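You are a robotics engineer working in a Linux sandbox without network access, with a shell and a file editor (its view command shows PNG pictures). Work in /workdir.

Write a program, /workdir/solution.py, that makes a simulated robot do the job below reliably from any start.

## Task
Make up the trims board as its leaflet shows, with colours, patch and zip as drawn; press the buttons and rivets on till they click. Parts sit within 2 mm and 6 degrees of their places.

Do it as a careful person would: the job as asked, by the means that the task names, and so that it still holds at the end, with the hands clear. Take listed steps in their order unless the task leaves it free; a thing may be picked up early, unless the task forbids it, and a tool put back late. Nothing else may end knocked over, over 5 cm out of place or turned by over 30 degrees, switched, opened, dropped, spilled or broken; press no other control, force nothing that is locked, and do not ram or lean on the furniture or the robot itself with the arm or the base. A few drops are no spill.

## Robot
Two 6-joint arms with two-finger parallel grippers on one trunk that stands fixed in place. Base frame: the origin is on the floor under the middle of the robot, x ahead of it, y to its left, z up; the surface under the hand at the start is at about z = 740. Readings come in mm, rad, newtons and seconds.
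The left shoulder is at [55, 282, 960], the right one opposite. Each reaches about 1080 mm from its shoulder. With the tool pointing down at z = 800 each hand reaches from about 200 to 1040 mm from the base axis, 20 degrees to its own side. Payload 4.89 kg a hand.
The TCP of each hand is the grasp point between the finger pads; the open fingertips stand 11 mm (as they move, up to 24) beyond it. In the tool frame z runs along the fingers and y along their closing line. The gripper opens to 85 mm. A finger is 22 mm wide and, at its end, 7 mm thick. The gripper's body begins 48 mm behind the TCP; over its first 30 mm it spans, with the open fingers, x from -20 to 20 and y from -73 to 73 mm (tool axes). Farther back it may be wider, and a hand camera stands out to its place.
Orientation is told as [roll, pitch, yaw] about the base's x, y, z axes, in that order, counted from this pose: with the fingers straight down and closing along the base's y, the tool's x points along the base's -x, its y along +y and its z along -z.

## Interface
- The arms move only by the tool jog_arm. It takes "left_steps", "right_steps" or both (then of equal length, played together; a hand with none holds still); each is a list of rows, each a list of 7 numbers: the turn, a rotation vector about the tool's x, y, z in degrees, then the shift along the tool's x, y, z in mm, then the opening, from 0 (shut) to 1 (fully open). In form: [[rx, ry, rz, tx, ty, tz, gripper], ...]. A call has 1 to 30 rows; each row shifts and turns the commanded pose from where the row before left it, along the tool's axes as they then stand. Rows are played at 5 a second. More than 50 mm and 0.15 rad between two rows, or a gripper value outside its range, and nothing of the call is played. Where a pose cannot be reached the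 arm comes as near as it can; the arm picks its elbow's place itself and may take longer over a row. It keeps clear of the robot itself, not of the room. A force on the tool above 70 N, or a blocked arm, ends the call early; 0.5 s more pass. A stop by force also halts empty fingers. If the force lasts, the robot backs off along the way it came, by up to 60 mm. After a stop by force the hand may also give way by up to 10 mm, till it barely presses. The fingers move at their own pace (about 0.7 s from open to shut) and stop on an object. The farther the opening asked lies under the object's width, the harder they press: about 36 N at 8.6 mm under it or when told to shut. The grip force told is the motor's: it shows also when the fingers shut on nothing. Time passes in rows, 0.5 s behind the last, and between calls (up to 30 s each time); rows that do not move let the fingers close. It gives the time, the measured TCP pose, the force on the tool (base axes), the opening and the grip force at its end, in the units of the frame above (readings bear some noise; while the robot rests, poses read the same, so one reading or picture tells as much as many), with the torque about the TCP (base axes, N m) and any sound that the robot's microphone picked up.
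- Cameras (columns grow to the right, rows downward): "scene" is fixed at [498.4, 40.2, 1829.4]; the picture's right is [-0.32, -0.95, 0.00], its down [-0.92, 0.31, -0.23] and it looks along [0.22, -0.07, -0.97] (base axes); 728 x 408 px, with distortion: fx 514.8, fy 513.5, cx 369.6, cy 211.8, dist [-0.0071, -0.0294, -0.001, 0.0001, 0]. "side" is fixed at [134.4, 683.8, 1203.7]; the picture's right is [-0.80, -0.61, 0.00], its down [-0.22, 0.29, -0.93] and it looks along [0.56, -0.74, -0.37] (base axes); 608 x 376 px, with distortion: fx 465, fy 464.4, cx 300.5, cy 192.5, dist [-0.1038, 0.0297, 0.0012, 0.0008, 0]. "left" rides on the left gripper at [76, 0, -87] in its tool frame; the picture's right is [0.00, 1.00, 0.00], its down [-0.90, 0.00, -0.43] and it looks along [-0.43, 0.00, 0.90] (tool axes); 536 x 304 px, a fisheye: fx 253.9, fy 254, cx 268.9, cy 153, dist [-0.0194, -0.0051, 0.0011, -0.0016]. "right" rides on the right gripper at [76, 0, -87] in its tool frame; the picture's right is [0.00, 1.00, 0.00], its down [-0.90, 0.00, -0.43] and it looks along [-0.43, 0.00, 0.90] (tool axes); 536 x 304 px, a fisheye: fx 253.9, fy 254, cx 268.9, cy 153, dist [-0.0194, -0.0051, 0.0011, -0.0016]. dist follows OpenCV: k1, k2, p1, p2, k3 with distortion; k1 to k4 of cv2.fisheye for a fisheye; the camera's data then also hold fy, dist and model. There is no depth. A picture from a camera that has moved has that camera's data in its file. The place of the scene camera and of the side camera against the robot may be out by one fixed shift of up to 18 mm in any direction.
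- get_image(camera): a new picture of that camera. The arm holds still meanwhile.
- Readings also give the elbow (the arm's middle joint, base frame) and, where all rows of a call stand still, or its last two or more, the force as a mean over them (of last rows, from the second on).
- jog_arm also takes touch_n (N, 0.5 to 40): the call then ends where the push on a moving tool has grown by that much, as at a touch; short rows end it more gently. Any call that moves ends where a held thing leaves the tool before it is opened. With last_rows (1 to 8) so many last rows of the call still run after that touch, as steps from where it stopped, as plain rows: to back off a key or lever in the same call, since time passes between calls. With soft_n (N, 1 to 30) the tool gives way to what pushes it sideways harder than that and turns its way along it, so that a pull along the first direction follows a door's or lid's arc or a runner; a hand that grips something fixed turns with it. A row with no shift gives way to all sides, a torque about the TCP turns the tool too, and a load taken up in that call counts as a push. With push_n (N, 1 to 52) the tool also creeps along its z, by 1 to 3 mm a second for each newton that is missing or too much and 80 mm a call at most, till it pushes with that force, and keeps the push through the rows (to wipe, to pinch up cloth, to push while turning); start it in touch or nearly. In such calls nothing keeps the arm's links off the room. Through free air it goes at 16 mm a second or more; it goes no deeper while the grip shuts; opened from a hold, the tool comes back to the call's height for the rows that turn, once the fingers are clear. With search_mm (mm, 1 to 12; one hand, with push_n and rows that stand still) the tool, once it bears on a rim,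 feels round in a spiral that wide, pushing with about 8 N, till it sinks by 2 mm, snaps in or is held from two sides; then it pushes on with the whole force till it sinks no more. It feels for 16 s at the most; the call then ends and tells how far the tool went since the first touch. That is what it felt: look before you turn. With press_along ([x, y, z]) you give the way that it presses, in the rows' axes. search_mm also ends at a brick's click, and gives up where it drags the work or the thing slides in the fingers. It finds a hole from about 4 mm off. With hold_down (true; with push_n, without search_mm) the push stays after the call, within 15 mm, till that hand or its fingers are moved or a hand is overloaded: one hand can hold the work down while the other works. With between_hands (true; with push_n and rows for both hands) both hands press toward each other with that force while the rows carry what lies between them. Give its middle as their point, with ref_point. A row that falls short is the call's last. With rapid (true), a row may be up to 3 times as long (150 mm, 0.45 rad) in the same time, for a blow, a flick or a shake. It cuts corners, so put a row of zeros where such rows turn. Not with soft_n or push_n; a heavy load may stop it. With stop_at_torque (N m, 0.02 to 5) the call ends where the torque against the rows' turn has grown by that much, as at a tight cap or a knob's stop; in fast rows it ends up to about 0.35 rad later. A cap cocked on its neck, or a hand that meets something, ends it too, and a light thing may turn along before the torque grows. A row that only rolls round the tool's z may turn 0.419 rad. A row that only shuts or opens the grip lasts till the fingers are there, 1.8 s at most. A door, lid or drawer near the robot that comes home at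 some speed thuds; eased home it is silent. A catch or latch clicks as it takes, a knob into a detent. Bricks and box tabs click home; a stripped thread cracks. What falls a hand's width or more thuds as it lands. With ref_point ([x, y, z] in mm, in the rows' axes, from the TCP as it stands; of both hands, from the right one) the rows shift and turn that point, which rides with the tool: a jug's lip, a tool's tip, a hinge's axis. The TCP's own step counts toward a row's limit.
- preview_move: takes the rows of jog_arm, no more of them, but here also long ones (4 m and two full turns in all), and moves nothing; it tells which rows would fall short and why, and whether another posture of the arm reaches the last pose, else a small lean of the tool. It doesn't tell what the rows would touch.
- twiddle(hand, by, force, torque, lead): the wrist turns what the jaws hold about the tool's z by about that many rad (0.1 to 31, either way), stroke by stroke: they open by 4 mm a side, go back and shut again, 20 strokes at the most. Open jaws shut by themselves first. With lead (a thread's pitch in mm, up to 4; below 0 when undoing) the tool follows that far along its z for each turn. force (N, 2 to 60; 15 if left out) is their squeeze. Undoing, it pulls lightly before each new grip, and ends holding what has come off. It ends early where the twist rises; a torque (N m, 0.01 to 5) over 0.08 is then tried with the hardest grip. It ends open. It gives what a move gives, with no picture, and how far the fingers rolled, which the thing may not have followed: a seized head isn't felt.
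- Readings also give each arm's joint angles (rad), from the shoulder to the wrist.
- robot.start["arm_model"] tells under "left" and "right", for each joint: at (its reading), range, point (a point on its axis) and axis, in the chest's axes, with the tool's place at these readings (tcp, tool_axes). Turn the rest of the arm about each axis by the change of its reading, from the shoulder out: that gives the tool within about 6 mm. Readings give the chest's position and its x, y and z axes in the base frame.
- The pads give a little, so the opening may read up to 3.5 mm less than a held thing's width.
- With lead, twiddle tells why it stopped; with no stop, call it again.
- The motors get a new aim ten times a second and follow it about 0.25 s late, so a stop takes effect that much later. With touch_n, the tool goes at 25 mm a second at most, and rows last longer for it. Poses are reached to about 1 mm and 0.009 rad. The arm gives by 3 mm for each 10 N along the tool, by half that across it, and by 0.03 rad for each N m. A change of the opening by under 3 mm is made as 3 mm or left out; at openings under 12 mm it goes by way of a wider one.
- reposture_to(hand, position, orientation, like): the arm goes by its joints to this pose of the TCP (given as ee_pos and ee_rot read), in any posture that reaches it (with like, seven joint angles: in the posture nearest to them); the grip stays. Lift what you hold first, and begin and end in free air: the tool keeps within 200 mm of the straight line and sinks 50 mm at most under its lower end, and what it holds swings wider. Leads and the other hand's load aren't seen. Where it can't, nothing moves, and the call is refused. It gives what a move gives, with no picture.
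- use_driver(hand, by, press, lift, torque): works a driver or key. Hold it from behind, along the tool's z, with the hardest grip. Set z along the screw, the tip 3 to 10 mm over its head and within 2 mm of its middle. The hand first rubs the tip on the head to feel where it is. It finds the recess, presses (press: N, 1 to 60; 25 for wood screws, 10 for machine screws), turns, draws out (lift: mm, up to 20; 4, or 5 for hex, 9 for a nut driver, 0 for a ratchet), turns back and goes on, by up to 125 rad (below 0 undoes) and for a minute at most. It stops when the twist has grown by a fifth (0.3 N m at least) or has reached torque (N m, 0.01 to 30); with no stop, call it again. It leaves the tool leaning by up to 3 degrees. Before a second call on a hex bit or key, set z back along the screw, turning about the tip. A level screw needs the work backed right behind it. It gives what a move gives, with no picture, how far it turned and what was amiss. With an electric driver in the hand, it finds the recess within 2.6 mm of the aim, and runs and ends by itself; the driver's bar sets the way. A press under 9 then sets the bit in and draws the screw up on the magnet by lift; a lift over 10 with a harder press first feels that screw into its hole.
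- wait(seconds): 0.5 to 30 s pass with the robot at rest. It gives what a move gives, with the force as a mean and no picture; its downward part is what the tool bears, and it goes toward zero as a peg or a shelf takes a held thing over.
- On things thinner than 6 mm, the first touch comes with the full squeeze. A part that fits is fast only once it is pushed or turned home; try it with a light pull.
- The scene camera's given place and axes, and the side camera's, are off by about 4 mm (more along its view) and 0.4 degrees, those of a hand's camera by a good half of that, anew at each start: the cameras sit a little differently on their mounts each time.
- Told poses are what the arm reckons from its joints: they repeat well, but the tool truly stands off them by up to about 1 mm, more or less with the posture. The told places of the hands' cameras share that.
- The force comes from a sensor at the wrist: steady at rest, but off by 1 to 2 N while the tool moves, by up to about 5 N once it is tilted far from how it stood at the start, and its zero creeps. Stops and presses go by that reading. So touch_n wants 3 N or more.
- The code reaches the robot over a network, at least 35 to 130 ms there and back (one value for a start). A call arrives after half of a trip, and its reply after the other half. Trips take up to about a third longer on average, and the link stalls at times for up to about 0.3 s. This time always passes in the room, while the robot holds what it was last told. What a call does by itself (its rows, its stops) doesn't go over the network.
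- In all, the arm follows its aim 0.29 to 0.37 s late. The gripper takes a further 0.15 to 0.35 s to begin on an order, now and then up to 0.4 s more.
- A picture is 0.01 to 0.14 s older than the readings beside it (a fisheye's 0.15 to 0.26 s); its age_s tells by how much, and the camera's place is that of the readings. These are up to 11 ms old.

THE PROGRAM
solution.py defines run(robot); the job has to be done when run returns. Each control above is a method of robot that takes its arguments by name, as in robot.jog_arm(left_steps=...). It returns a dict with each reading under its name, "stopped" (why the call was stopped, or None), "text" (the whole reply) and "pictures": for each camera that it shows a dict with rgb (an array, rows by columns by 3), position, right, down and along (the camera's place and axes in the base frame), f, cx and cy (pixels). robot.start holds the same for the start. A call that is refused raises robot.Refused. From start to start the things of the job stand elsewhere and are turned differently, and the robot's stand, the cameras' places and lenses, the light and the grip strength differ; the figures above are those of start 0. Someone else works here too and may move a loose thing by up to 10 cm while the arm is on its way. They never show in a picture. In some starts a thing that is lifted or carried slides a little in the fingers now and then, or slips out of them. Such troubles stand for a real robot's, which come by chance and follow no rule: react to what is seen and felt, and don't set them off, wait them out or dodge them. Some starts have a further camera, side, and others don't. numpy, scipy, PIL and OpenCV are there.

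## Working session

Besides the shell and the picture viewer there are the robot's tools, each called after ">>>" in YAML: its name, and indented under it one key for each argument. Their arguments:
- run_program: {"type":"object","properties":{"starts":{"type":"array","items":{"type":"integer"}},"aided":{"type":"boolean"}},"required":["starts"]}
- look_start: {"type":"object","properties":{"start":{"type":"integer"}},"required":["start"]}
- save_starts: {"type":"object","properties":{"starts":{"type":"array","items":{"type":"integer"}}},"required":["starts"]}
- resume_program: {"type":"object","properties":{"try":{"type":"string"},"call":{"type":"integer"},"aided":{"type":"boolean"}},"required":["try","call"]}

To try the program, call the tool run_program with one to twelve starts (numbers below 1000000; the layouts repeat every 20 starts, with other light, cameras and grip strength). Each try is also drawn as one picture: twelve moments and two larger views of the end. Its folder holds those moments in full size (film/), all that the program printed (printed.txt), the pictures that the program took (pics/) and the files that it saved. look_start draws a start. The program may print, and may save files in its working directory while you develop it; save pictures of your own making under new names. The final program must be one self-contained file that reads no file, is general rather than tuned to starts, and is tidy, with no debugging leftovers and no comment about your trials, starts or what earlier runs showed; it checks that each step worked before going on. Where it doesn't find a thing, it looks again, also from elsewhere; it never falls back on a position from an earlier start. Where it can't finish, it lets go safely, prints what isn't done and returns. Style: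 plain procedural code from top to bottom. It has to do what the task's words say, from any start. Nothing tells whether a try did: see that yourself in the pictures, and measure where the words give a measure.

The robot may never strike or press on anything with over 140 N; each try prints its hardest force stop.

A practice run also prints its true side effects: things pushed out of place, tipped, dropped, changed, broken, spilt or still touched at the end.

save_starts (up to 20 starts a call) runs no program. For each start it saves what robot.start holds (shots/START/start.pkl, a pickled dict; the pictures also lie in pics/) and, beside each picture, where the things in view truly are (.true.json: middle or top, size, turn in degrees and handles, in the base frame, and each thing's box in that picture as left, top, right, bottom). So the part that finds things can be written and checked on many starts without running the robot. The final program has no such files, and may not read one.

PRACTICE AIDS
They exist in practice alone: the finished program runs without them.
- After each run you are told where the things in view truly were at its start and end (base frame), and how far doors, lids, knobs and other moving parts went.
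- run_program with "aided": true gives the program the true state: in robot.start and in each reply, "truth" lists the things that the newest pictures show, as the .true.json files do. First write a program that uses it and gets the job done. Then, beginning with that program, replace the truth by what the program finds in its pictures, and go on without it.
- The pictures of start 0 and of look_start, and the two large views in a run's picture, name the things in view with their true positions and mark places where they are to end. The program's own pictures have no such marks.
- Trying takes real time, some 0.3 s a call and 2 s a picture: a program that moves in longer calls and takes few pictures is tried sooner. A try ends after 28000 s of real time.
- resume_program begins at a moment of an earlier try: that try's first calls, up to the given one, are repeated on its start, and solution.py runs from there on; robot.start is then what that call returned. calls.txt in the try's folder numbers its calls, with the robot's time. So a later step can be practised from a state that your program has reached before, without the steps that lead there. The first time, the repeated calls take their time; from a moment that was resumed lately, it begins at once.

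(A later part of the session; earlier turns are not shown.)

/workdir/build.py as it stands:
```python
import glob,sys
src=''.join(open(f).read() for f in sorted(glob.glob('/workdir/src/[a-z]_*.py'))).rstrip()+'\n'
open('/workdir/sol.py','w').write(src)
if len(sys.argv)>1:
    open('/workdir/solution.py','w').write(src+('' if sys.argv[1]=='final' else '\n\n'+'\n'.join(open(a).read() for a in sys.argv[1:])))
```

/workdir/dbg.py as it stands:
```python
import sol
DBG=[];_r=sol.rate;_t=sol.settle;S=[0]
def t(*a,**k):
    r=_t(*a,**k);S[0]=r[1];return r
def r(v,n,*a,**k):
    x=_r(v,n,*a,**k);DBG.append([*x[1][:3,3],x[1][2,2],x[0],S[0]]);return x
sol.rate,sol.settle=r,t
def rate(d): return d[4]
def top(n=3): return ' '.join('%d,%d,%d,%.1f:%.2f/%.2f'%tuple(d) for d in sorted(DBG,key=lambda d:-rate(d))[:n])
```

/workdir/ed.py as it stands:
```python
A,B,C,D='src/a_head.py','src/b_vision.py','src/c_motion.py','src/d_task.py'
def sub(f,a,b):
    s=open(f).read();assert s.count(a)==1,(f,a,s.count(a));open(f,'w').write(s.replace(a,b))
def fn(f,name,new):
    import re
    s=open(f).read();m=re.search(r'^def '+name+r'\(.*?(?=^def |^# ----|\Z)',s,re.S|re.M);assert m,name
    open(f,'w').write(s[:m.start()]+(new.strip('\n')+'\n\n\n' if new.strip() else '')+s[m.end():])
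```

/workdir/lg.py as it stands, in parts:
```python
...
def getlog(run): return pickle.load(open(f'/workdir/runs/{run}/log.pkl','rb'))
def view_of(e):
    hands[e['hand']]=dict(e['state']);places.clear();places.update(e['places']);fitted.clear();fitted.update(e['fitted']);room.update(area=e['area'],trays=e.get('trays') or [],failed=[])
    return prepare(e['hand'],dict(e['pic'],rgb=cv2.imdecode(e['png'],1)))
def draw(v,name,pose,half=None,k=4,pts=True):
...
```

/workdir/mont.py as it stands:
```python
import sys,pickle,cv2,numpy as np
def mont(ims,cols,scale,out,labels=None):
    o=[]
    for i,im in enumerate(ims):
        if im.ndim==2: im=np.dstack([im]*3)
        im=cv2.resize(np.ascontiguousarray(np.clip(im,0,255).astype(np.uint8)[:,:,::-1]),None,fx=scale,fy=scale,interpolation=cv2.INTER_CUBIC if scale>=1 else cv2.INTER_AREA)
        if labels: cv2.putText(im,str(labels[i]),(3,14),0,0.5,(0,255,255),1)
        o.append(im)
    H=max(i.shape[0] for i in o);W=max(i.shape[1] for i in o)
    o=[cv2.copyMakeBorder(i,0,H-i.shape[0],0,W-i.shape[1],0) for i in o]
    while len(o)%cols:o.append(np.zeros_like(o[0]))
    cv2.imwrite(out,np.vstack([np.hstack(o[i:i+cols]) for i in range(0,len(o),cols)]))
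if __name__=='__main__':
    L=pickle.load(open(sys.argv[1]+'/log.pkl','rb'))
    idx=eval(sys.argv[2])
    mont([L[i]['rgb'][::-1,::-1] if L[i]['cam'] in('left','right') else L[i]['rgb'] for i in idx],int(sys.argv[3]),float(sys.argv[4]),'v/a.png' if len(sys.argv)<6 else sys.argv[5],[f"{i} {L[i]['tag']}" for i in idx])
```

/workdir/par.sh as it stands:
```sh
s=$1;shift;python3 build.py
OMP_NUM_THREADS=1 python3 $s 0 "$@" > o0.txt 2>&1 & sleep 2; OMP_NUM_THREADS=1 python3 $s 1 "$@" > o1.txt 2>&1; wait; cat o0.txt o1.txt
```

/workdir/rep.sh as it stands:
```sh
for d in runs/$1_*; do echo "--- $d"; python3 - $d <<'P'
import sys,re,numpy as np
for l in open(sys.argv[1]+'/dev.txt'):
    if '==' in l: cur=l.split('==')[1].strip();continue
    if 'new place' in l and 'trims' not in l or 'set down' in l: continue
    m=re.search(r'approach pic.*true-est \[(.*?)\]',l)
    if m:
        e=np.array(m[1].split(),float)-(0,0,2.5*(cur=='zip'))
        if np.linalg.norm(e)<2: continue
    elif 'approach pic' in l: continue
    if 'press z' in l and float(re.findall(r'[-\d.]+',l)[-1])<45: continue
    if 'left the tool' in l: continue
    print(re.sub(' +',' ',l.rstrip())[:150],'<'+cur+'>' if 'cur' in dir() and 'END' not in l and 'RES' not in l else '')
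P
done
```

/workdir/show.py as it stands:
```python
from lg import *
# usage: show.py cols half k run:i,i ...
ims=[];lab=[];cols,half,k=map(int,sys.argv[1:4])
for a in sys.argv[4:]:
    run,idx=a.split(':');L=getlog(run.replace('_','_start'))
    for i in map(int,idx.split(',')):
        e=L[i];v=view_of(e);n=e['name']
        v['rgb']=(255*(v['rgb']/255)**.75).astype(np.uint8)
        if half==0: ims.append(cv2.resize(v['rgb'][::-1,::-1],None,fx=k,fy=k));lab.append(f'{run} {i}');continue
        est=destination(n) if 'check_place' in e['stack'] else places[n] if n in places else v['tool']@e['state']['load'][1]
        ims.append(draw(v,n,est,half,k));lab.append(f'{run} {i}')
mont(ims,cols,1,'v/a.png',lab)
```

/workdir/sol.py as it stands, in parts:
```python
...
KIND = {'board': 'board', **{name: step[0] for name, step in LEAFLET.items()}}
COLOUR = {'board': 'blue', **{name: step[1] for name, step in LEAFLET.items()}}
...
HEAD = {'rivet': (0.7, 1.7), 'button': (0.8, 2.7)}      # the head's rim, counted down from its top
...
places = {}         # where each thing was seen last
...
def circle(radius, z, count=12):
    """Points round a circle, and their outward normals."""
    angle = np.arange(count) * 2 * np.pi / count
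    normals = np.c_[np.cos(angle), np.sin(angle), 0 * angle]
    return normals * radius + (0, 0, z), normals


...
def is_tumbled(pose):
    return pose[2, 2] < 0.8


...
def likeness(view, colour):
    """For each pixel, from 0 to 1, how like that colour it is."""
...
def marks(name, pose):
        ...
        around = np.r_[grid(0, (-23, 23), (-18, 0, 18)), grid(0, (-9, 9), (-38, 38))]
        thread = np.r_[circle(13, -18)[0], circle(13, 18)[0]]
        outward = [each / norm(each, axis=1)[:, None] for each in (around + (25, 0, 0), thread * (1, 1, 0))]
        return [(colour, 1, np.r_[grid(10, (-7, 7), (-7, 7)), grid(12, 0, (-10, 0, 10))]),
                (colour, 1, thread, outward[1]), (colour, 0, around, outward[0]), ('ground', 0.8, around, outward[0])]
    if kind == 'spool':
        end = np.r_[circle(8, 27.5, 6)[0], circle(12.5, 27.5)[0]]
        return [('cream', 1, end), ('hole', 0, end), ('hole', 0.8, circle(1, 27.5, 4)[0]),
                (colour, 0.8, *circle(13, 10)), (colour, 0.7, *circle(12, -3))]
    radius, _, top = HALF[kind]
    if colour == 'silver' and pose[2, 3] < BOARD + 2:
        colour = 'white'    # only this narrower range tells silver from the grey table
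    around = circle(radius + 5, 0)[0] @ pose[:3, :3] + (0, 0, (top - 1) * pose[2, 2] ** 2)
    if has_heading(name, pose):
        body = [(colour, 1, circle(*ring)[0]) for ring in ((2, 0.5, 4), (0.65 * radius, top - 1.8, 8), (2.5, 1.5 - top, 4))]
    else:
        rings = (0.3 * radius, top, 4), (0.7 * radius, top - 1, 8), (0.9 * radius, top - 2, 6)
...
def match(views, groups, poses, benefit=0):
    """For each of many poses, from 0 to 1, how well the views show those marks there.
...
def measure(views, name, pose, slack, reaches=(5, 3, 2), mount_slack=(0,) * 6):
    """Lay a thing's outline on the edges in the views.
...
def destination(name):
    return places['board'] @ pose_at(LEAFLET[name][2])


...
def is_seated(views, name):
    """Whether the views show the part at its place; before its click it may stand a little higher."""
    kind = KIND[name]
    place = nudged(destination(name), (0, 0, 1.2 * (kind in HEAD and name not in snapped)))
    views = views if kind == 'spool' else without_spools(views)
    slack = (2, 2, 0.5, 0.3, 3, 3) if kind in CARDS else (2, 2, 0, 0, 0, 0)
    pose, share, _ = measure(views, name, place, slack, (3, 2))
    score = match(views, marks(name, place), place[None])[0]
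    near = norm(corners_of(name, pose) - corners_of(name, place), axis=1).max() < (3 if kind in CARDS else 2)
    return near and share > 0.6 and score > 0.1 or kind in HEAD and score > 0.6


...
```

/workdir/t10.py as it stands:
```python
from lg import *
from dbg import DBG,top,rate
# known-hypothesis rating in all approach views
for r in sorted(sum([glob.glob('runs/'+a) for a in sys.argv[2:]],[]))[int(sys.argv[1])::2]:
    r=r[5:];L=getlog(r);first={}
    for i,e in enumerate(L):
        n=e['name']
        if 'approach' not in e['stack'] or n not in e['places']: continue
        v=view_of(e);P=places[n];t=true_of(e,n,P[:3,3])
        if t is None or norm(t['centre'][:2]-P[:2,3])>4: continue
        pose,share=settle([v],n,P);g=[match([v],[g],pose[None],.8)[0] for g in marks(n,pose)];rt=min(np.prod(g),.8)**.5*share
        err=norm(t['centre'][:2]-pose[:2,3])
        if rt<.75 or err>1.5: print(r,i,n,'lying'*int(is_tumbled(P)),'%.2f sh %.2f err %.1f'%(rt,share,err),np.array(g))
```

>>> run_program:
  starts: [51,52,53,54,55,56,57,58,59,61]
  aided: true

```text
start 51: the program ran to its end; ended at 722 s after 415 calls; force stops 0; side effects: none; picture: runs/024_start51/film.png
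truly, at the start (base frame, mm): trims board middle [693.0, 31.0, 761.0], turned -112.0 degrees; sample spool middle [583.0, -273.0, 755.0], turned -90.0 degrees; sample spool middle [586.0, -167.0, 755.0], turned -94.0 degrees; sample spool middle [820.0, -356.0, 775.0], turned -162.0 degrees; waist patch middle [646.0, 287.0, 758.0], turned -89.0 degrees; zip card middle [687.0, -271.0, 761.0], turned -87.0 degrees; tack button middle [740.0, 313.0, 761.0], turned -89.0 degrees; tack button middle [739.0, 413.0, 761.0], turned -89.0 degrees; tack button middle [741.0, 263.0, 761.0], turned -89.0 degrees; tack button middle [739.0, 363.0, 761.0], turned -89.0 degrees; patch rivet middle [644.0, 412.0, 759.0], turned -89.0 degrees; patch rivet middle [644.0, 367.0, 759.0], turned -89.0 degrees; button board middle [685.0, 337.0, 749.0], turned -89.0 degrees; spool board middle [732.0, -268.0, 750.0], turned -87.0 degrees; tension bar leaflet middle [954.0, 245.0, 873.0], turned -90.0 degrees; trims board leaflet middle [954.0, -195.0, 873.0], turned -90.0 degrees
truly, at the end (base frame, mm): trims board middle [693.0, 30.0, 761.0], turned -112.0 degrees; sample spool middle [782.0, 99.0, 781.0], turned 126.0 degrees; sample spool middle [761.0, 46.0, 781.0], turned 162.0 degrees; sample spool middle [739.0, -8.0, 781.0], turned 136.0 degrees; waist patch middle [619.0, -34.0, 755.0], turned -112.0 degrees; zip card middle [706.0, 68.0, 758.0], turned -112.0 degrees; tack button middle [678.0, 149.0, 759.0], turned -1.0 degrees; tack button middle [663.0, 110.0, 759.0], turned 20.0 degrees; tack button middle [647.0, 71.0, 759.0], turned 19.0 degrees; tack button middle [631.0, 32.0, 759.0], turned 129.0 degrees; patch rivet middle [609.0, -58.0, 761.0], turned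 149.0 degrees; patch rivet middle [629.0, -10.0, 761.0], turned 129.0 degrees; button board middle [685.0, 337.0, 749.0], turned -89.0 degrees; spool board middle [732.0, -268.0, 750.0], turned -87.0 degrees
Looking again: the second rivet does not show in its place.
The trims board is made up.

start 52: the program ran to its end; ended at 691 s after 386 calls; force stops 0; side effects: none; picture: runs/024_start52/film.png
truly, at the start (base frame, mm): trims board middle [806.0, -17.0, 761.0], turned 87.0 degrees; sample spool middle [921.0, -430.0, 755.0], turned 6.0 degrees; sample spool middle [861.0, -214.0, 775.0], turned -84.0 degrees; sample spool middle [726.0, -296.0, 775.0], turned 83.0 degrees; waist patch middle [722.0, 221.0, 758.0], turned -101.0 degrees; zip card middle [773.0, -289.0, 761.0], turned -84.0 degrees; tack button middle [820.0, 226.0, 761.0], turned -101.0 degrees; tack button middle [840.0, 324.0, 761.0], turned -101.0 degrees; tack button middle [810.0, 177.0, 761.0], turned -101.0 degrees; tack button middle [830.0, 275.0, 761.0], turned -101.0 degrees; patch rivet middle [747.0, 343.0, 759.0], turned -101.0 degrees; patch rivet middle [738.0, 299.0, 759.0], turned -101.0 degrees; button board middle [771.0, 262.0, 749.0], turned -101.0 degrees
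truly, at the end (base frame, mm): trims board middle [806.0, -17.0, 761.0], turned 87.0 degrees; sample spool middle [745.0, -112.0, 781.0], turned -134.0 degrees; sample spool middle [747.0, -54.0, 781.0], turned 133.0 degrees; sample spool middle [751.0, 4.0, 781.0], turned -141.0 degrees; waist patch middle [856.0, 67.0, 755.0], turned 87.0 degrees; zip card middle [806.0, -57.0, 758.0], turned 87.0 degrees; tack button middle [859.0, -125.0, 759.0], turned -155.0 degrees; tack button middle [861.0, -83.0, 759.0], turned -4.0 degrees; tack button middle [863.0, -41.0, 759.0], turned -154.0 degrees; tack button middle [865.0, 1.0, 759.0], turned -54.0 degrees; patch rivet middle [857.0, 94.0, 761.0], turned -45.0 degrees; patch rivet middle [854.0, 42.0, 761.0], turned -54.0 degrees
The trims board is made up.

start 53: the program ran to its end; ended at 692 s after 375 calls; force stops 0; side effects: none; picture: runs/024_start53/film.png
truly, at the start (base frame, mm): trims board middle [562.0, 75.0, 761.0], turned -23.0 degrees; sample spool middle [701.0, -313.0, 775.0], turned 164.0 degrees; sample spool middle [623.0, -111.0, 755.0], turned 3.0 degrees; sample spool middle [569.0, -129.0, 767.0], turned -25.0 degrees; waist patch middle [615.0, 300.0, 758.0], turned -84.0 degrees; zip card middle [568.0, -253.0, 761.0], turned -88.0 degrees; tack button middle [707.0, 335.0, 761.0], turned -84.0 degrees; tack button middle [696.0, 434.0, 761.0], turned -84.0 degrees; tack button middle [712.0, 285.0, 761.0], turned -84.0 degrees; tack button middle [702.0, 385.0, 761.0], turned -84.0 degrees; patch rivet middle [602.0, 424.0, 759.0], turned -84.0 degrees; patch rivet middle [607.0, 379.0, 759.0], turned -84.0 degrees; button board middle [650.0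, 354.0, 749.0], turned -84.0 degrees; spool board middle [613.0, -252.0, 750.0], turned -88.0 degrees; tension bar leaflet middle [904.0, 295.0, 873.0], turned -90.0 degrees; trims board leaflet middle [909.0, -149.0, 873.0], turned -91.0 degrees
truly, at the end (base frame, mm): trims board middle [563.0, 75.0, 761.0], turned -23.0 degrees; sample spool middle [495.0, 166.0, 781.0], turned -79.0 degrees; sample spool middle [548.0, 143.0, 781.0], turned -178.0 degrees; sample spool middle [602.0, 120.0, 781.0], turned 11.0 degrees; waist patch middle [625.0, 0.0, 755.0], turned -23.0 degrees; zip card middle [525.0, 89.0, 758.0], turned -23.0 degrees; tack button middle [444.0, 62.0, 759.0], turned 114.0 degrees; tack button middle [482.0, 46.0, 759.0], turned 114.0 degrees; tack button middle [521.0, 30.0, 759.0], turned 114.0 degrees; tack button middle [560.0, 13.0, 759.0], turned -136.0 degrees; patch rivet middle [649.0, -11.0, 761.0], turned -116.0 degrees; patch rivet middle [601.0, 10.0, 761.0], turned -137.0 degrees; button board middle [650.0, 354.0, 749.0], turned -84.0 degrees; spool board middle [613.0, -252.0, 750.0], turned -88.0 degrees
The trims board is made up.

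start 54: the program ran to its end; ended at 724 s after 403 calls; force stops 0; side effects: none; picture: runs/024_start54/film.png
truly, at the start (base frame, mm): trims board middle [677.0, -30.0, 761.0], turned -178.0 degrees; sample spool middle [824.0, -338.0, 775.0], turned 175.0 degrees; sample spool middle [636.0, -165.0, 755.0], turned -178.0 degrees; sample spool middle [766.0, -450.0, 755.0], turned 9.0 degrees; waist patch middle [666.0, 207.0, 758.0], turned -98.0 degrees; zip card middle [685.0, -300.0, 761.0], turned -90.0 degrees; tack button middle [764.0, 218.0, 761.0], turned -98.0 degrees; tack button middle [778.0, 317.0, 761.0], turned -98.0 degrees; tack button middle [756.0, 168.0, 761.0], turned -98.0 degrees; tack button middle [771.0, 267.0, 761.0], turned -98.0 degrees; patch rivet middle [684.0, 331.0, 759.0], turned -98.0 degrees; patch rivet middle [678.0, 286.0, 759.0], turned -98.0 degrees; spool board middle [730.0, -300.0, 750.0], turned -90.0 degrees; trims board leaflet middle [954.0, -245.0, 873.0], turned -90.0 degrees; button board middle [713.0, 251.0, 749.0], turned -98.0 degrees
truly, at the end (base frame, mm): trims board middle [677.0, -30.0, 761.0], turned -178.0 degrees; sample spool middle [777.0, -84.0, 781.0], turned 158.0 degrees; sample spool middle [719.0, -85.0, 781.0], turned -161.0 degrees; sample spool middle [661.0, -87.0, 781.0], turned -160.0 degrees; waist patch middle [589.0, 12.0, 755.0], turned -178.0 degrees; zip card middle [717.0, -27.0, 758.0], turned -178.0 degrees; tack button middle [780.0, 31.0, 759.0], turned -76.0 degrees; tack button middle [738.0, 30.0, 759.0], turned -57.0 degrees; tack button middle [696.0, 29.0, 759.0], turned -57.0 degrees; tack button middle [654.0, 27.0, 759.0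], turned -57.0 degrees; patch rivet middle [615.0, 13.0, 761.0], turned 34.0 degrees; patch rivet middle [563.0, 11.0, 761.0], turned 33.0 degrees; spool board middle [730.0, -300.0, 750.0], turned -90.0 degrees; button board middle [713.0, 251.0, 749.0], turned -98.0 degrees
The trims board is made up.

start 55: the program ran to its end; ended at 723 s after 399 calls; force stops 0; side effects: none; picture: runs/024_start55/film.png
truly, at the start (base frame, mm): trims board middle [727.0, -65.0, 761.0], turned 170.0 degrees; sample spool middle [838.0, -441.0, 775.0], turned 135.0 degrees; sample spool middle [752.0, -203.0, 755.0], turned -172.0 degrees; sample spool middle [645.0, -371.0, 755.0], turned -85.0 degrees; waist patch middle [730.0, 139.0, 758.0], turned -94.0 degrees; zip card middle [735.0, -350.0, 761.0], turned -90.0 degrees; tack button middle [826.0, 158.0, 761.0], turned -94.0 degrees; tack button middle [833.0, 258.0, 761.0], turned -94.0 degrees; tack button middle [823.0, 108.0, 761.0], turned -94.0 degrees; tack button middle [830.0, 208.0, 761.0], turned -94.0 degrees; patch rivet middle [739.0, 264.0, 759.0], turned -94.0 degrees; patch rivet middle [735.0, 219.0, 759.0], turned -94.0 degrees; spool board middle [780.0, -350.0, 750.0], turned -90.0 degrees; button board middle [773.0, 187.0, 749.0], turned -94.0 degrees; trims board leaflet middle [996.0, -301.0, 873.0], turned -91.0 degrees
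truly, at the end (base frame, mm): trims board middle [727.0, -65.0, 761.0], turned 171.0 degrees; sample spool middle [814.0, -137.0, 781.0], turned 106.0 degrees; sample spool middle [757.0, -128.0, 781.0], turned 3.0 degrees; sample spool middle [700.0, -118.0, 781.0], turned 68.0 degrees; waist patch middle [648.0, -6.0, 755.0], turned 171.0 degrees; zip card middle [767.0, -70.0, 758.0], turned 171.0 degrees; tack button middle [840.0, -25.0, 759.0], turned -83.0 degrees; tack button middle [798.0, -18.0, 759.0], turned -64.0 degrees; tack button middle [757.0, -11.0, 759.0], turned -64.0 degrees; tack button middle [716.0, -4.0, 759.0], turned -63.0 degrees; patch rivet middle [674.0, -10.0, 761.0], turned 33.0 degrees; patch rivet middle [623.0, -2.0, 761.0], turned 37.0 degrees; spool board middle [780.0, -350.0, 750.0], turned -90.0 degrees
The trims board is made up.

start 56: the program ran to its end; ended at 725 s after 400 calls; force stops 0; side effects: none; picture: runs/024_start56/film.png
truly, at the start (base frame, mm): trims board middle [660.0, -22.0, 761.0], turned -107.0 degrees; sample spool middle [587.0, -302.0, 755.0], turned -85.0 degrees; sample spool middle [733.0, -292.0, 775.0], turned -50.0 degrees; sample spool middle [820.0, -305.0, 775.0], turned 18.0 degrees; waist patch middle [665.0, 224.0, 758.0], turned -87.0 degrees; zip card middle [679.0, -306.0, 761.0], turned -85.0 degrees; tack button middle [758.0, 254.0, 761.0], turned -87.0 degrees; tack button middle [753.0, 354.0, 761.0], turned -87.0 degrees; tack button middle [761.0, 204.0, 761.0], turned -87.0 degrees; tack button middle [756.0, 304.0, 761.0], turned -87.0 degrees; patch rivet middle [658.0, 349.0, 759.0], turned -87.0 degrees; patch rivet middle [660.0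, 304.0, 759.0], turned -87.0 degrees; button board middle [702.0, 276.0, 749.0], turned -87.0 degrees; tension bar leaflet middle [954.0, 195.0, 873.0], turned -90.0 degrees; spool board middle [724.0, -302.0, 750.0], turned -85.0 degrees
truly, at the end (base frame, mm): trims board middle [660.0, -22.0, 761.0], turned -107.0 degrees; sample spool middle [744.0, 55.0, 781.0], turned -94.0 degrees; sample spool middle [727.0, -1.0, 781.0], turned -27.0 degrees; sample spool middle [709.0, -56.0, 781.0], turned -39.0 degrees; waist patch middle [592.0, -91.0, 755.0], turned -107.0 degrees; zip card middle [670.0, 17.0, 758.0], turned -108.0 degrees; tack button middle [636.0, 96.0, 759.0], turned 6.0 degrees; tack button middle [623.0, 56.0, 759.0], turned 25.0 degrees; tack button middle [611.0, 16.0, 759.0], turned 26.0 degrees; tack button middle [599.0, -24.0, 759.0], turned 136.0 degrees; patch rivet middle [584.0, -116.0, 761.0], turned 156.0 degrees; patch rivet middle [599.0, -67.0, 761.0], turned 137.0 degrees; button board middle [702.0, 276.0, 749.0], turned -87.0 degrees; spool board middle [724.0, -302.0, 750.0], turned -85.0 degrees
Looking again: the second rivet does not show in its place.
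The trims board is made up.

start 57: the program ran to its end; ended at 946 s after 533 calls; force stops 0; side effects: none; picture: runs/024_start57/film.png
truly, at the start (base frame, mm): trims board middle [803.0, 32.0, 761.0], turned -166.0 degrees; sample spool middle [879.0, -396.0, 755.0], turned 165.0 degrees; sample spool middle [949.0, -112.0, 755.0], turned -4.0 degrees; sample spool middle [898.0, -223.0, 775.0], turned 131.0 degrees; waist patch middle [778.0, 254.0, 758.0], turned -100.0 degrees; zip card middle [799.0, -237.0, 761.0], turned -99.0 degrees; tack button middle [876.0, 263.0, 761.0], turned -100.0 degrees; tack button middle [893.0, 361.0, 761.0], turned -100.0 degrees; tack button middle [868.0, 213.0, 761.0], turned -100.0 degrees; tack button middle [885.0, 312.0, 761.0], turned -100.0 degrees; patch rivet middle [799.0, 377.0, 759.0], turned -100.0 degrees; patch rivet middle [792.0, 332.0, 759.0], turned -100.0 degrees; spool board middle [844.0, -244.0, 750.0], turned -99.0 degrees; button board middle [826.0, 296.0, 749.0], turned -100.0 degrees
truly, at the end (base frame, mm): trims board middle [803.0, 32.0, 761.0], turned -166.0 degrees; sample spool middle [912.0, 1.0, 781.0], turned -33.0 degrees; sample spool middle [856.0, -14.0, 781.0], turned -180.0 degrees; sample spool middle [800.0, -28.0, 781.0], turned 16.0 degrees; waist patch middle [708.0, 54.0, 755.0], turned -166.0 degrees; zip card middle [842.0, 44.0, 758.0], turned -166.0 degrees; tack button middle [891.0, 114.0, 759.0], turned -66.0 degrees; tack button middle [850.0, 104.0, 759.0], turned -45.0 degrees; tack button middle [809.0, 93.0, 759.0], turned -45.0 degrees; tack button middle [769.0, 83.0, 759.0], turned -46.0 degrees; patch rivet middle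 [733.0, 61.0, 761.0], turned 44.0 degrees; patch rivet middle [683.0, 48.0, 761.0], turned 84.0 degrees
Looking again: the yellow spool is not where it was.
Looking again: the yellow spool is not where it was.
Looking again: the yellow spool does not show in its place.
Looking again: the green spool is not where it was.
The trims board is made up.

start 58: the program ran to its end; ended at 701 s after 396 calls; force stops 0; side effects: none; picture: runs/024_start58/film.png
truly, at the start (base frame, mm): trims board middle [649.0, -64.0, 761.0], turned -99.0 degrees; sample spool middle [591.0, -364.0, 755.0], turned 96.0 degrees; sample spool middle [772.0, -223.0, 755.0], turned -175.0 degrees; sample spool middle [770.0, -460.0, 775.0], turned 76.0 degrees; waist patch middle [625.0, 161.0, 758.0], turned -97.0 degrees; zip card middle [682.0, -370.0, 761.0], turned -87.0 degrees; tack button middle [723.0, 174.0, 761.0], turned -97.0 degrees; tack button middle [735.0, 273.0, 761.0], turned -97.0 degrees; tack button middle [716.0, 124.0, 761.0], turned -97.0 degrees; tack button middle [729.0, 224.0, 761.0], turned -97.0 degrees; patch rivet middle [640.0, 285.0, 759.0], turned -97.0 degrees; patch rivet middle [635.0, 240.0, 759.0], turned -97.0 degrees; spool board middle [726.0, -368.0, 750.0], turned -87.0 degrees; button board middle [671.0, 206.0, 749.0], turned -97.0 degrees; trims board leaflet middle [954.0, -314.0, 873.0], turned -90.0 degrees
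truly, at the end (base frame, mm): trims board middle [649.0, -64.0, 761.0], turned -99.0 degrees; sample spool middle [720.0, 24.0, 781.0], turned -61.0 degrees; sample spool middle [712.0, -33.0, 781.0], turned 129.0 degrees; sample spool middle [703.0, -90.0, 781.0], turned 27.0 degrees; waist patch middle [592.0, -143.0, 755.0], turned -98.0 degrees; zip card middle [653.0, -24.0, 758.0], turned -99.0 degrees; tack button middle [608.0, 49.0, 759.0], turned 4.0 degrees; tack button middle [601.0, 7.0, 759.0], turned 24.0 degrees; tack button middle [595.0, -34.0, 759.0], turned 24.0 degrees; tack button middle [589.0, -76.0, 759.0], turned 135.0 degrees; patch rivet middle [588.0, -169.0, 761.0], turned 154.0 degrees; patch rivet middle [596.0, -117.0, 761.0], turned 135.0 degrees; spool board middle [726.0, -368.0, 750.0], turned -87.0 degrees; button board middle [671.0, 206.0, 749.0], turned -97.0 degrees
The trims board is made up.

start 59: the program ran to its end; ended at 741 s after 407 calls; force stops 0; side effects: none; picture: runs/024_start59/film.png
truly, at the start (base frame, mm): trims board middle [670.0, -35.0, 761.0], turned 87.0 degrees; sample spool middle [586.0, -351.0, 755.0], turned -86.0 degrees; sample spool middle [585.0, -232.0, 755.0], turned -95.0 degrees; sample spool middle [781.0, -305.0, 775.0], turned -93.0 degrees; waist patch middle [661.0, 205.0, 758.0], turned -71.0 degrees; zip card middle [686.0, -301.0, 761.0], turned -93.0 degrees; tack button middle [743.0, 259.0, 761.0], turned -71.0 degrees; tack button middle [711.0, 354.0, 761.0], turned -71.0 degrees; tack button middle [759.0, 212.0, 761.0], turned -71.0 degrees; tack button middle [727.0, 307.0, 761.0], turned -71.0 degrees; patch rivet middle [621.0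, 324.0, 759.0], turned -71.0 degrees; patch rivet middle [636.0, 281.0, 759.0], turned -71.0 degrees; button board middle [683.0, 266.0, 749.0], turned -71.0 degrees; tension bar leaflet middle [954.0, 195.0, 873.0], turned -90.0 degrees; spool board middle [731.0, -303.0, 750.0], turned -93.0 degrees; trims board leaflet middle [961.0, -266.0, 873.0], turned -90.0 degrees
truly, at the end (base frame, mm): trims board middle [670.0, -35.0, 761.0], turned 87.0 degrees; sample spool middle [608.0, -129.0, 781.0], turned -25.0 degrees; sample spool middle [611.0, -71.0, 781.0], turned -46.0 degrees; sample spool middle [614.0, -13.0, 781.0], turned 44.0 degrees; waist patch middle [720.0, 49.0, 755.0], turned 87.0 degrees; zip card middle [670.0, -75.0, 758.0], turned 87.0 degrees; tack button middle [722.0, -143.0, 759.0], turned -125.0 degrees; tack button middle [724.0, -101.0, 759.0], turned -125.0 degrees; tack button middle [727.0, -59.0, 759.0], turned -125.0 degrees; tack button middle [729.0, -17.0, 759.0], turned -25.0 degrees; patch rivet middle [722.0, 75.0, 761.0], turned -15.0 degrees; patch rivet middle [719.0, 24.0, 761.0], turned -25.0 degrees; button board middle [683.0, 266.0, 749.0], turned -71.0 degrees; spool board middle [731.0, -303.0, 750.0], turned -93.0 degrees
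The trims board is made up.

start 61: the program ran to its end; ended at 848 s after 486 calls; force stops 0; side effects: none; picture: runs/024_start61/film.png
truly, at the start (base frame, mm): trims board middle [800.0, -133.0, 761.0], turned 152.0 degrees; sample spool middle [899.0, -493.0, 775.0], turned 139.0 degrees; sample spool middle [941.0, -368.0, 775.0], turned 141.0 degrees; sample spool middle [782.0, -450.0, 775.0], turned 46.0 degrees; waist patch middle [831.0, 107.0, 758.0], turned -91.0 degrees; zip card middle [832.0, -412.0, 761.0], turned -88.0 degrees; tack button middle [926.0, 130.0, 761.0], turned -91.0 degrees; tack button middle [928.0, 230.0, 761.0], turned -91.0 degrees; tack button middle [925.0, 80.0, 761.0], turned -91.0 degrees; tack button middle [927.0, 180.0, 761.0], turned -91.0 degrees; patch rivet middle [833.0, 232.0, 759.0], turned -91.0 degrees; patch rivet middle [832.0, 187.0, 759.0], turned -91.0 degrees; spool board middle [877.0, -411.0, 750.0], turned -88.0 degrees
truly, at the end (base frame, mm): trims board middle [799.0, -134.0, 761.0], turned 152.0 degrees; sample spool middle [860.0, -229.0, 781.0], turned 92.0 degrees; sample spool middle [808.0, -203.0, 781.0], turned -51.0 degrees; sample spool middle [757.0, -176.0, 781.0], turned -32.0 degrees; waist patch middle [744.0, -54.0, 755.0], turned 153.0 degrees; zip card middle [836.0, -150.0, 758.0], turned 152.0 degrees; tack button middle [919.0, -131.0, 759.0], turned -48.0 degrees; tack button middle [882.0, -112.0, 759.0], turned -119.0 degrees; tack button middle [845.0, -92.0, 759.0], turned -89.0 degrees; tack button middle [808.0, -73.0, 759.0], turned -99.0 degrees; patch rivet middle [766.0, -65.0, 761.0], turned -4.0 degrees; patch rivet middle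 [720.0, -41.0, 761.0], turned 31.0 degrees
Looking again: the left hand lost its part.
Looking again: the right hand lost its part.
The trims board is made up.
```

```bash
cd /workdir; bash rep.sh 024;  bash par.sh t22.py '024*' | grep -v "sh 0.00"; grep -A14 "== yellow" runs/024_start57/dev.txt | cut -c1-120
```

```text
--- runs/024_start51
 258.3 NOT seated second rivet sh 0.54 pic 35 <second rivet>
 258.3 TROUBLE check_place the second rivet does not show in its place pic 35 <second rivet>
 698.2 NOT seated first rivet sh 0.50 pic 84 <green spool>
 698.2 NOT seated second rivet sh 0.51 pic 84 <green spool>
 721.7 RESULT ok 
 721.7 END cpu 41 pics 91 [] 
--- runs/024_start52
 690.7 RESULT ok 
 690.7 END cpu 41 pics 80 [] 
--- runs/024_start53
 692.2 RESULT ok 
 692.2 END cpu 49 pics 80 [] 
--- runs/024_start54
 724.3 RESULT ok 
 724.3 END cpu 45 pics 87 [] 
--- runs/024_start55
 146.0 board True [ 1. -0.4] 0.06 sh 0.78 <patch>
 722.9 RESULT ok 
 722.9 END cpu 39 pics 85 [] 
--- runs/024_start56
 260.2 NOT seated second rivet sh 0.58 pic 34 <second rivet>
 260.2 TROUBLE check_place the second rivet does not show in its place pic 34 <second rivet>
 706.7 NOT seated second rivet sh 0.62 pic 82 <green spool>
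 725.1 RESULT ok 
 725.1 END cpu 38 pics 86 [] 
--- runs/024_start57
 570.4 TROUBLE find_nearby the yellow spool is not where it was pic 63 <yellow spool>
 653.4 TROUBLE find_nearby the yellow spool is not where it was pic 82 <yellow spool>
 736.3 NOT seated yellow spool sh 0.99 pic 96 <yellow spool>
 736.3 TROUBLE check_place the yellow spool does not show in its place pic 96 <yellow spool>
 843.3 TROUBLE find_nearby the green spool is not where it was pic 108 <green spool>
 928.0 NOT seated patch sh 0.98 pic 125 <green spool>
 945.7 RESULT ok 
 945.7 END cpu 75 pics 132 [] 
--- runs/024_start58
 194.2 check pic 28 [ 0.3 -0.6 -1.2] [0. 0. 0.] sh 0.48 true-est [-0.2 0.2 1.5] z 762.0 tilt 0 <first rivet>
 208.0 check pic 29 [-0.2 -0.7 -0. ] [0. 0. 0.] sh 0.50 true-est [-0.1 0.2 0.5] z 761.0 tilt 0 <first rivet>
 688.9 NOT seated second rivet sh 0.53 pic 81 <green spool>
 700.4 RESULT ok 
 700.4 END cpu 43 pics 85 [] 
--- runs/024_start59
 365.3 load pic 45 slip [0. 0. 0.] [0. 0. 0.] sh 0.48 true-est [-0. 0.1 -0.6] z 777.0 tilt 1 <silver button>
 489.7 thread True err [ 1. -0.4 1.2] [0. 0. 0.1] F [-0.7 0.7 6.1] <red button>
 740.9 RESULT ok 
 740.9 END cpu 34 pics 82 [] 
--- runs/024_start61
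 125.8 TROUBLE move the left hand lost its part pic 20 <patch>
 256.7 gap 50.0 tip z 740.0 F [-0.5 -0.1 3.2] <patch>
 663.2 TROUBLE move the right hand lost its part pic 81 <white spool>
 847.9 RESULT ok 
 847.9 END cpu 84 pics 112 [] 
02451 34 second rivet True sh 0.65 d 0.6 [0.39 0.87 1.  ]
02451 35 second rivet False sh 0.54 d 0.7 [0.31 0.87 0.98]
02451 all first rivet False sh 0.50 d 2.0 [0.38 0.87 1.  ]
02451 all second rivet False sh 0.51 d 1.2 [0.2  0.79 0.94]
02455 all yellow spool True sh 0.63 d 0.4 [1.   0.99 1.   1.   1.  ]
02457 96 yellow spool False sh 0.99 d 1.1 [1.   0.95 1.   0.   0.92]
02457 all patch False sh 0.98 d 0.1 [0.   1.   0.96 1.  ]
02459 45 silver button LOAD 0.46 0.48
02456 29 first rivet True sh 0.65 d 0.7 [1.   0.76 0.91]
02456 34 second rivet False sh 0.58 d 0.4 [0.56 0.8  1.  ]
02456 all second rivet False sh 0.62 d 2.7 [0.49 0.73 0.89]
02458 28 first rivet True sh 0.48 d 0.7 [1.   0.78 0.92]
02458 all second rivet False sh 0.53 d 0.9 [0.57 0.81 0.93]
 515.4 == yellow spool
 531.4   approach pic 61 right [24. -7. 74.] true-est [ 0.2  0.3 -0.3] z 755.0 tilt 90
 559.8   set down yellow spool [ 674.  -298.9  767.5]
 567.0    new place sample spool [674.0, -299.0, 767.0] 23.0 0
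 570.4 TROUBLE find_nearby the yellow spool is not where it was pic 63
 653.4 TROUBLE find_nearby the yellow spool is not where it was pic 82
 706.4   approach pic 93 right [ 12.  10. -50.] true-est [ 0.3 -0.2 -0.5] z 767.0 tilt 0
 736.3    new place sample spool [912.0, 1.0, 781.0] -33.0 0
 736.3   NOT seated yellow spool sh 0.99 pic 96
 736.3 TROUBLE check_place the yellow spool does not show in its place pic 96
 750.7 == white spool
 767.5   approach pic 101 right [25. -2. 86.] true-est [ 0.3 -0.4 -0.3] z 755.0 tilt 90
 795.3   set down white spool [ 694.6 -159.2  767.5]
 808.2   approach pic 103 right [0. 0. 0.] 
 836.4    new place sample spool [856.0, -14.0, 781.0] -180.0 180
```

```bash
cd /workdir && rm -f v/a.png v/b.png && python3 show.py 2 0 1 024_57:63,82,96,108 && mv v/a.png v/b.png && cat > t23.py <<'E'
from lg import *
ims=[]
for r,idx,n in(('024_start51',(34,35,82,83,84),'second rivet'),('024_start56',(34,80,81,82),'second rivet'),('024_start58',(28,),'first rivet')):
    L=getlog(r)
    for i in idx:
        v=view_of(L[i]);im=draw(v,n,destination(n),20,6);w=dict(v,rgb=np.repeat((255*likeness(v,'copper')).astype(np.uint8)[...,None],3,2));ims.append(np.vstack([im,draw(w,n,destination(n),20,6,False)]))
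mont(ims,5,1,'v/a.png')
E
python3 t23.py
```

```text
(no output)
```

View /workdir/v/b.png

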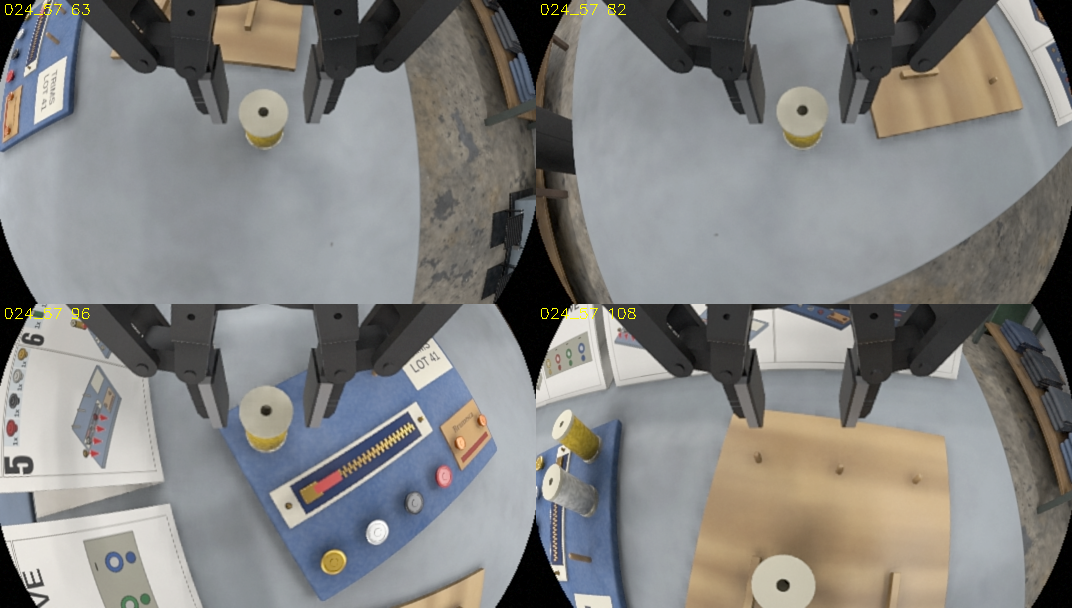

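View /workdir/v/a.png

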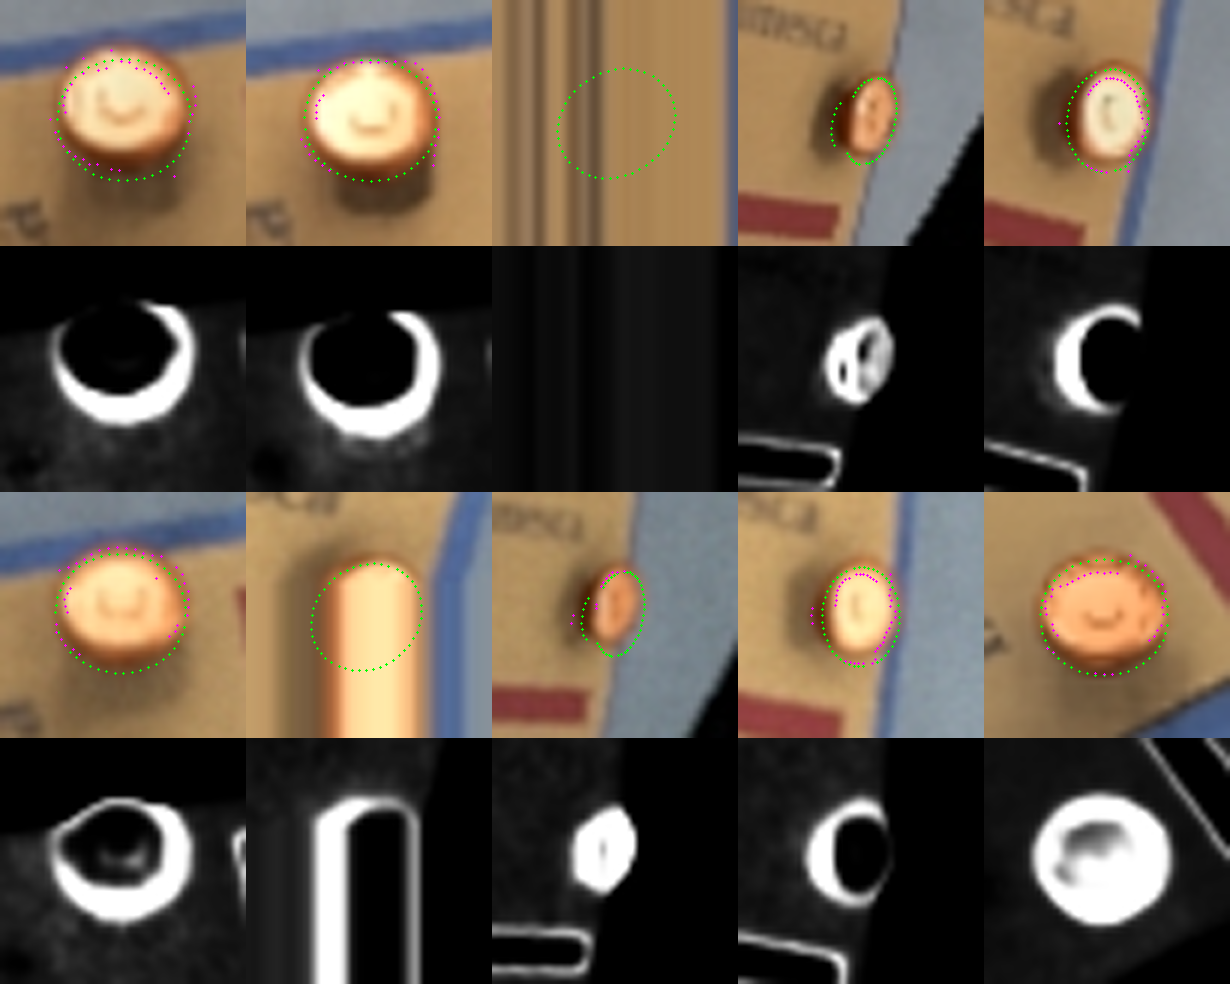

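```bash
cd /workdir && cat > t24.py <<'E'
from lg import *
import collections
R=collections.defaultdict(list)
for r in sorted(glob.glob('runs/02[34]*')):
    r=r[5:];L=getlog(r)
    for i,e in enumerate(L):
        n=e['name']
        if not n or KIND[n]!='spool' or not('check_place' in e['stack'] or 'approach' in e['stack']) or n not in e['places']: continue
        v=view_of(e);P=destination(n) if 'check_place' in e['stack'] else places[n]
        if is_tumbled(P): continue
        P,sh,_=measure([v],n,P,(3,3,0,0,0,0))
        if sh<.7: continue
        for c in('yellow','white','green'):
            R[COLOUR[n],c].append([match([v],[(c,1,*circle(rr,z))],P[None],1)[0] for rr,z in((13,10),(13,3),(12,-3),(12,-10),(12,-16))])
for k,v in R.items(): print(k,len(v),np.percentile(v,[0,3,10] if k[0]==k[1] else [100,97],axis=0).round(2).tolist())
E
python3 t24.py
```

```text
('yellow', 'yellow') 68 [[0.07, 0.98, 1.0, 1.0, 0.83], [0.1, 1.0, 1.0, 1.0, 0.96], [0.78, 1.0, 1.0, 1.0, 1.0]]
('yellow', 'white') 68 [[0.0, 0.0, 0.0, 0.0, 0.0], [0.0, 0.0, 0.0, 0.0, 0.0]]
('yellow', 'green') 68 [[0.0, 0.0, 0.0, 0.0, 0.0], [0.0, 0.0, 0.0, 0.0, 0.0]]
('white', 'yellow') 64 [[0.0, 0.0, 0.0, 0.0, 0.0], [0.0, 0.0, 0.0, 0.0, 0.0]]
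('white', 'white') 64 [[0.78, 0.55, 0.42, 0.2, 0.01], [0.82, 0.64, 0.61, 0.26, 0.05], [0.91, 0.77, 0.72, 0.45, 0.19]]
('white', 'green') 64 [[0.0, 0.0, 0.0, 0.0, 0.0], [0.0, 0.0, 0.0, 0.0, 0.0]]
('green', 'yellow') 63 [[0.0, 0.0, 0.0, 0.0, 0.0], [0.0, 0.0, 0.0, 0.0, 0.0]]
('green', 'white') 63 [[0.0, 0.0, 0.0, 0.0, 0.0], [0.0, 0.0, 0.0, 0.0, 0.0]]
('green', 'green') 63 [[0.78, 1.0, 1.0, 1.0, 1.0], [0.81, 1.0, 1.0, 1.0, 1.0], [0.85, 1.0, 1.0, 1.0, 1.0]]
```

```bash
cd /workdir && python3 - <<'E'
from ed import *
sub(B,"(colour, 0.8, *circle(13, 10)), (colour, 0.7, *circle(12, -3))","(colour, 0.75, *circle(13, 4)), (colour, 0.7, *circle(12, -3))")
sub(D,"    return near and share > 0.6 and score > 0.1 or kind in HEAD and score > 0.6\n","""    vouched = name in snapped or (near and share > 0.5)
    return score > 0.1 if vouched else kind in HEAD and score > 0.6
""")
E
bash par.sh t22.py '024*' | grep -v "sh 0.00" | grep False; bash par.sh t10.py '02[34]*' | awk '{for(i=1;i<=NF;i++) if($i=="sh" && ($(i-1)<0.62 || $(i+3)>1.8)) print}'
```

```text
02457 all patch False sh 0.98 d 0.1 [0.   1.   0.96 1.  ]
024_start51 20 patch  0.78 sh 0.88 err 2.0 [1.   1.   0.94 1.  ]
024_start57 63 yellow spool  0.52 sh 0.62 err 1.8 [1.   0.98 1.   0.71 1.  ]
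023_start48 20 patch  0.70 sh 0.79 err 2.1 [1.   1.   0.96 1.  ]
024_start58 67 white spool lying 0.86 sh 0.96 err 1.9 [1.   1.   0.95 1.  ]
024_start58 68 white spool lying 0.75 sh 0.99 err 1.9 [1.   1.   0.58 1.  ]
```

```bash
cd /workdir && cp -r src src_024 && cat > lint.py <<'E'
import ast,collections
s=open('sol.py').read();t=ast.parse(s)
loads=collections.Counter(n.id for n in ast.walk(t) if isinstance(n,ast.Name) and isinstance(n.ctx,ast.Load))
for n in t.body:
    names=[n.name] if isinstance(n,(ast.FunctionDef,ast.ClassDef)) else [x.id for x in n.targets] if isinstance(n,ast.Assign) else [a.asname or a.name for a in n.names] if isinstance(n,(ast.Import,ast.ImportFrom)) else []
    for x in names:
        if not loads[x]: print('unused',x)
    if isinstance(n,ast.FunctionDef):
        l={m.id for m in ast.walk(n) if isinstance(m,ast.Name) and isinstance(m.ctx,ast.Load)}
        st={m.id for m in ast.walk(n) if isinstance(m,ast.Name) and isinstance(m.ctx,ast.Store)}|{a.arg for a in n.args.args}
        if st-l-{'_'}: print(n.name,'unused locals',st-l-{'_'})
        sh=st&{m.name for m in t.body if isinstance(m,ast.FunctionDef)}
        if sh: print(n.name,'shadows',sh)
        if n.end_lineno-n.lineno>34: print(n.name,'long',n.end_lineno-n.lineno)
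for i,l in enumerate(s.split('\n')):
    if len(l)>120: print(i+1,len(l),l.strip()[:60])
print(len(s.split('\n')),'lines')
E
python3 build.py; python3 lint.py
```

```text
marks long 44
find_pins shadows {'fit'}
measure long 35
holds long 38
unused run
332 124 body = [(colour, 1, circle(*ring)[0]) for ring in ((2, 0.5, 
892 125 options = [(abs(along) / 12 + abs(lean) / 6 + min(lean, 0) *
902 126 options = [(cost + 2 * less - 2 * kept, lean, -9.5 * np.sign
1103 122 pose = find(views, name, np.maximum(middle[:2] - 120, room['
1130 121 slid, better, _ = max((measure(views, name, start, loose, (4
1464 lines
```

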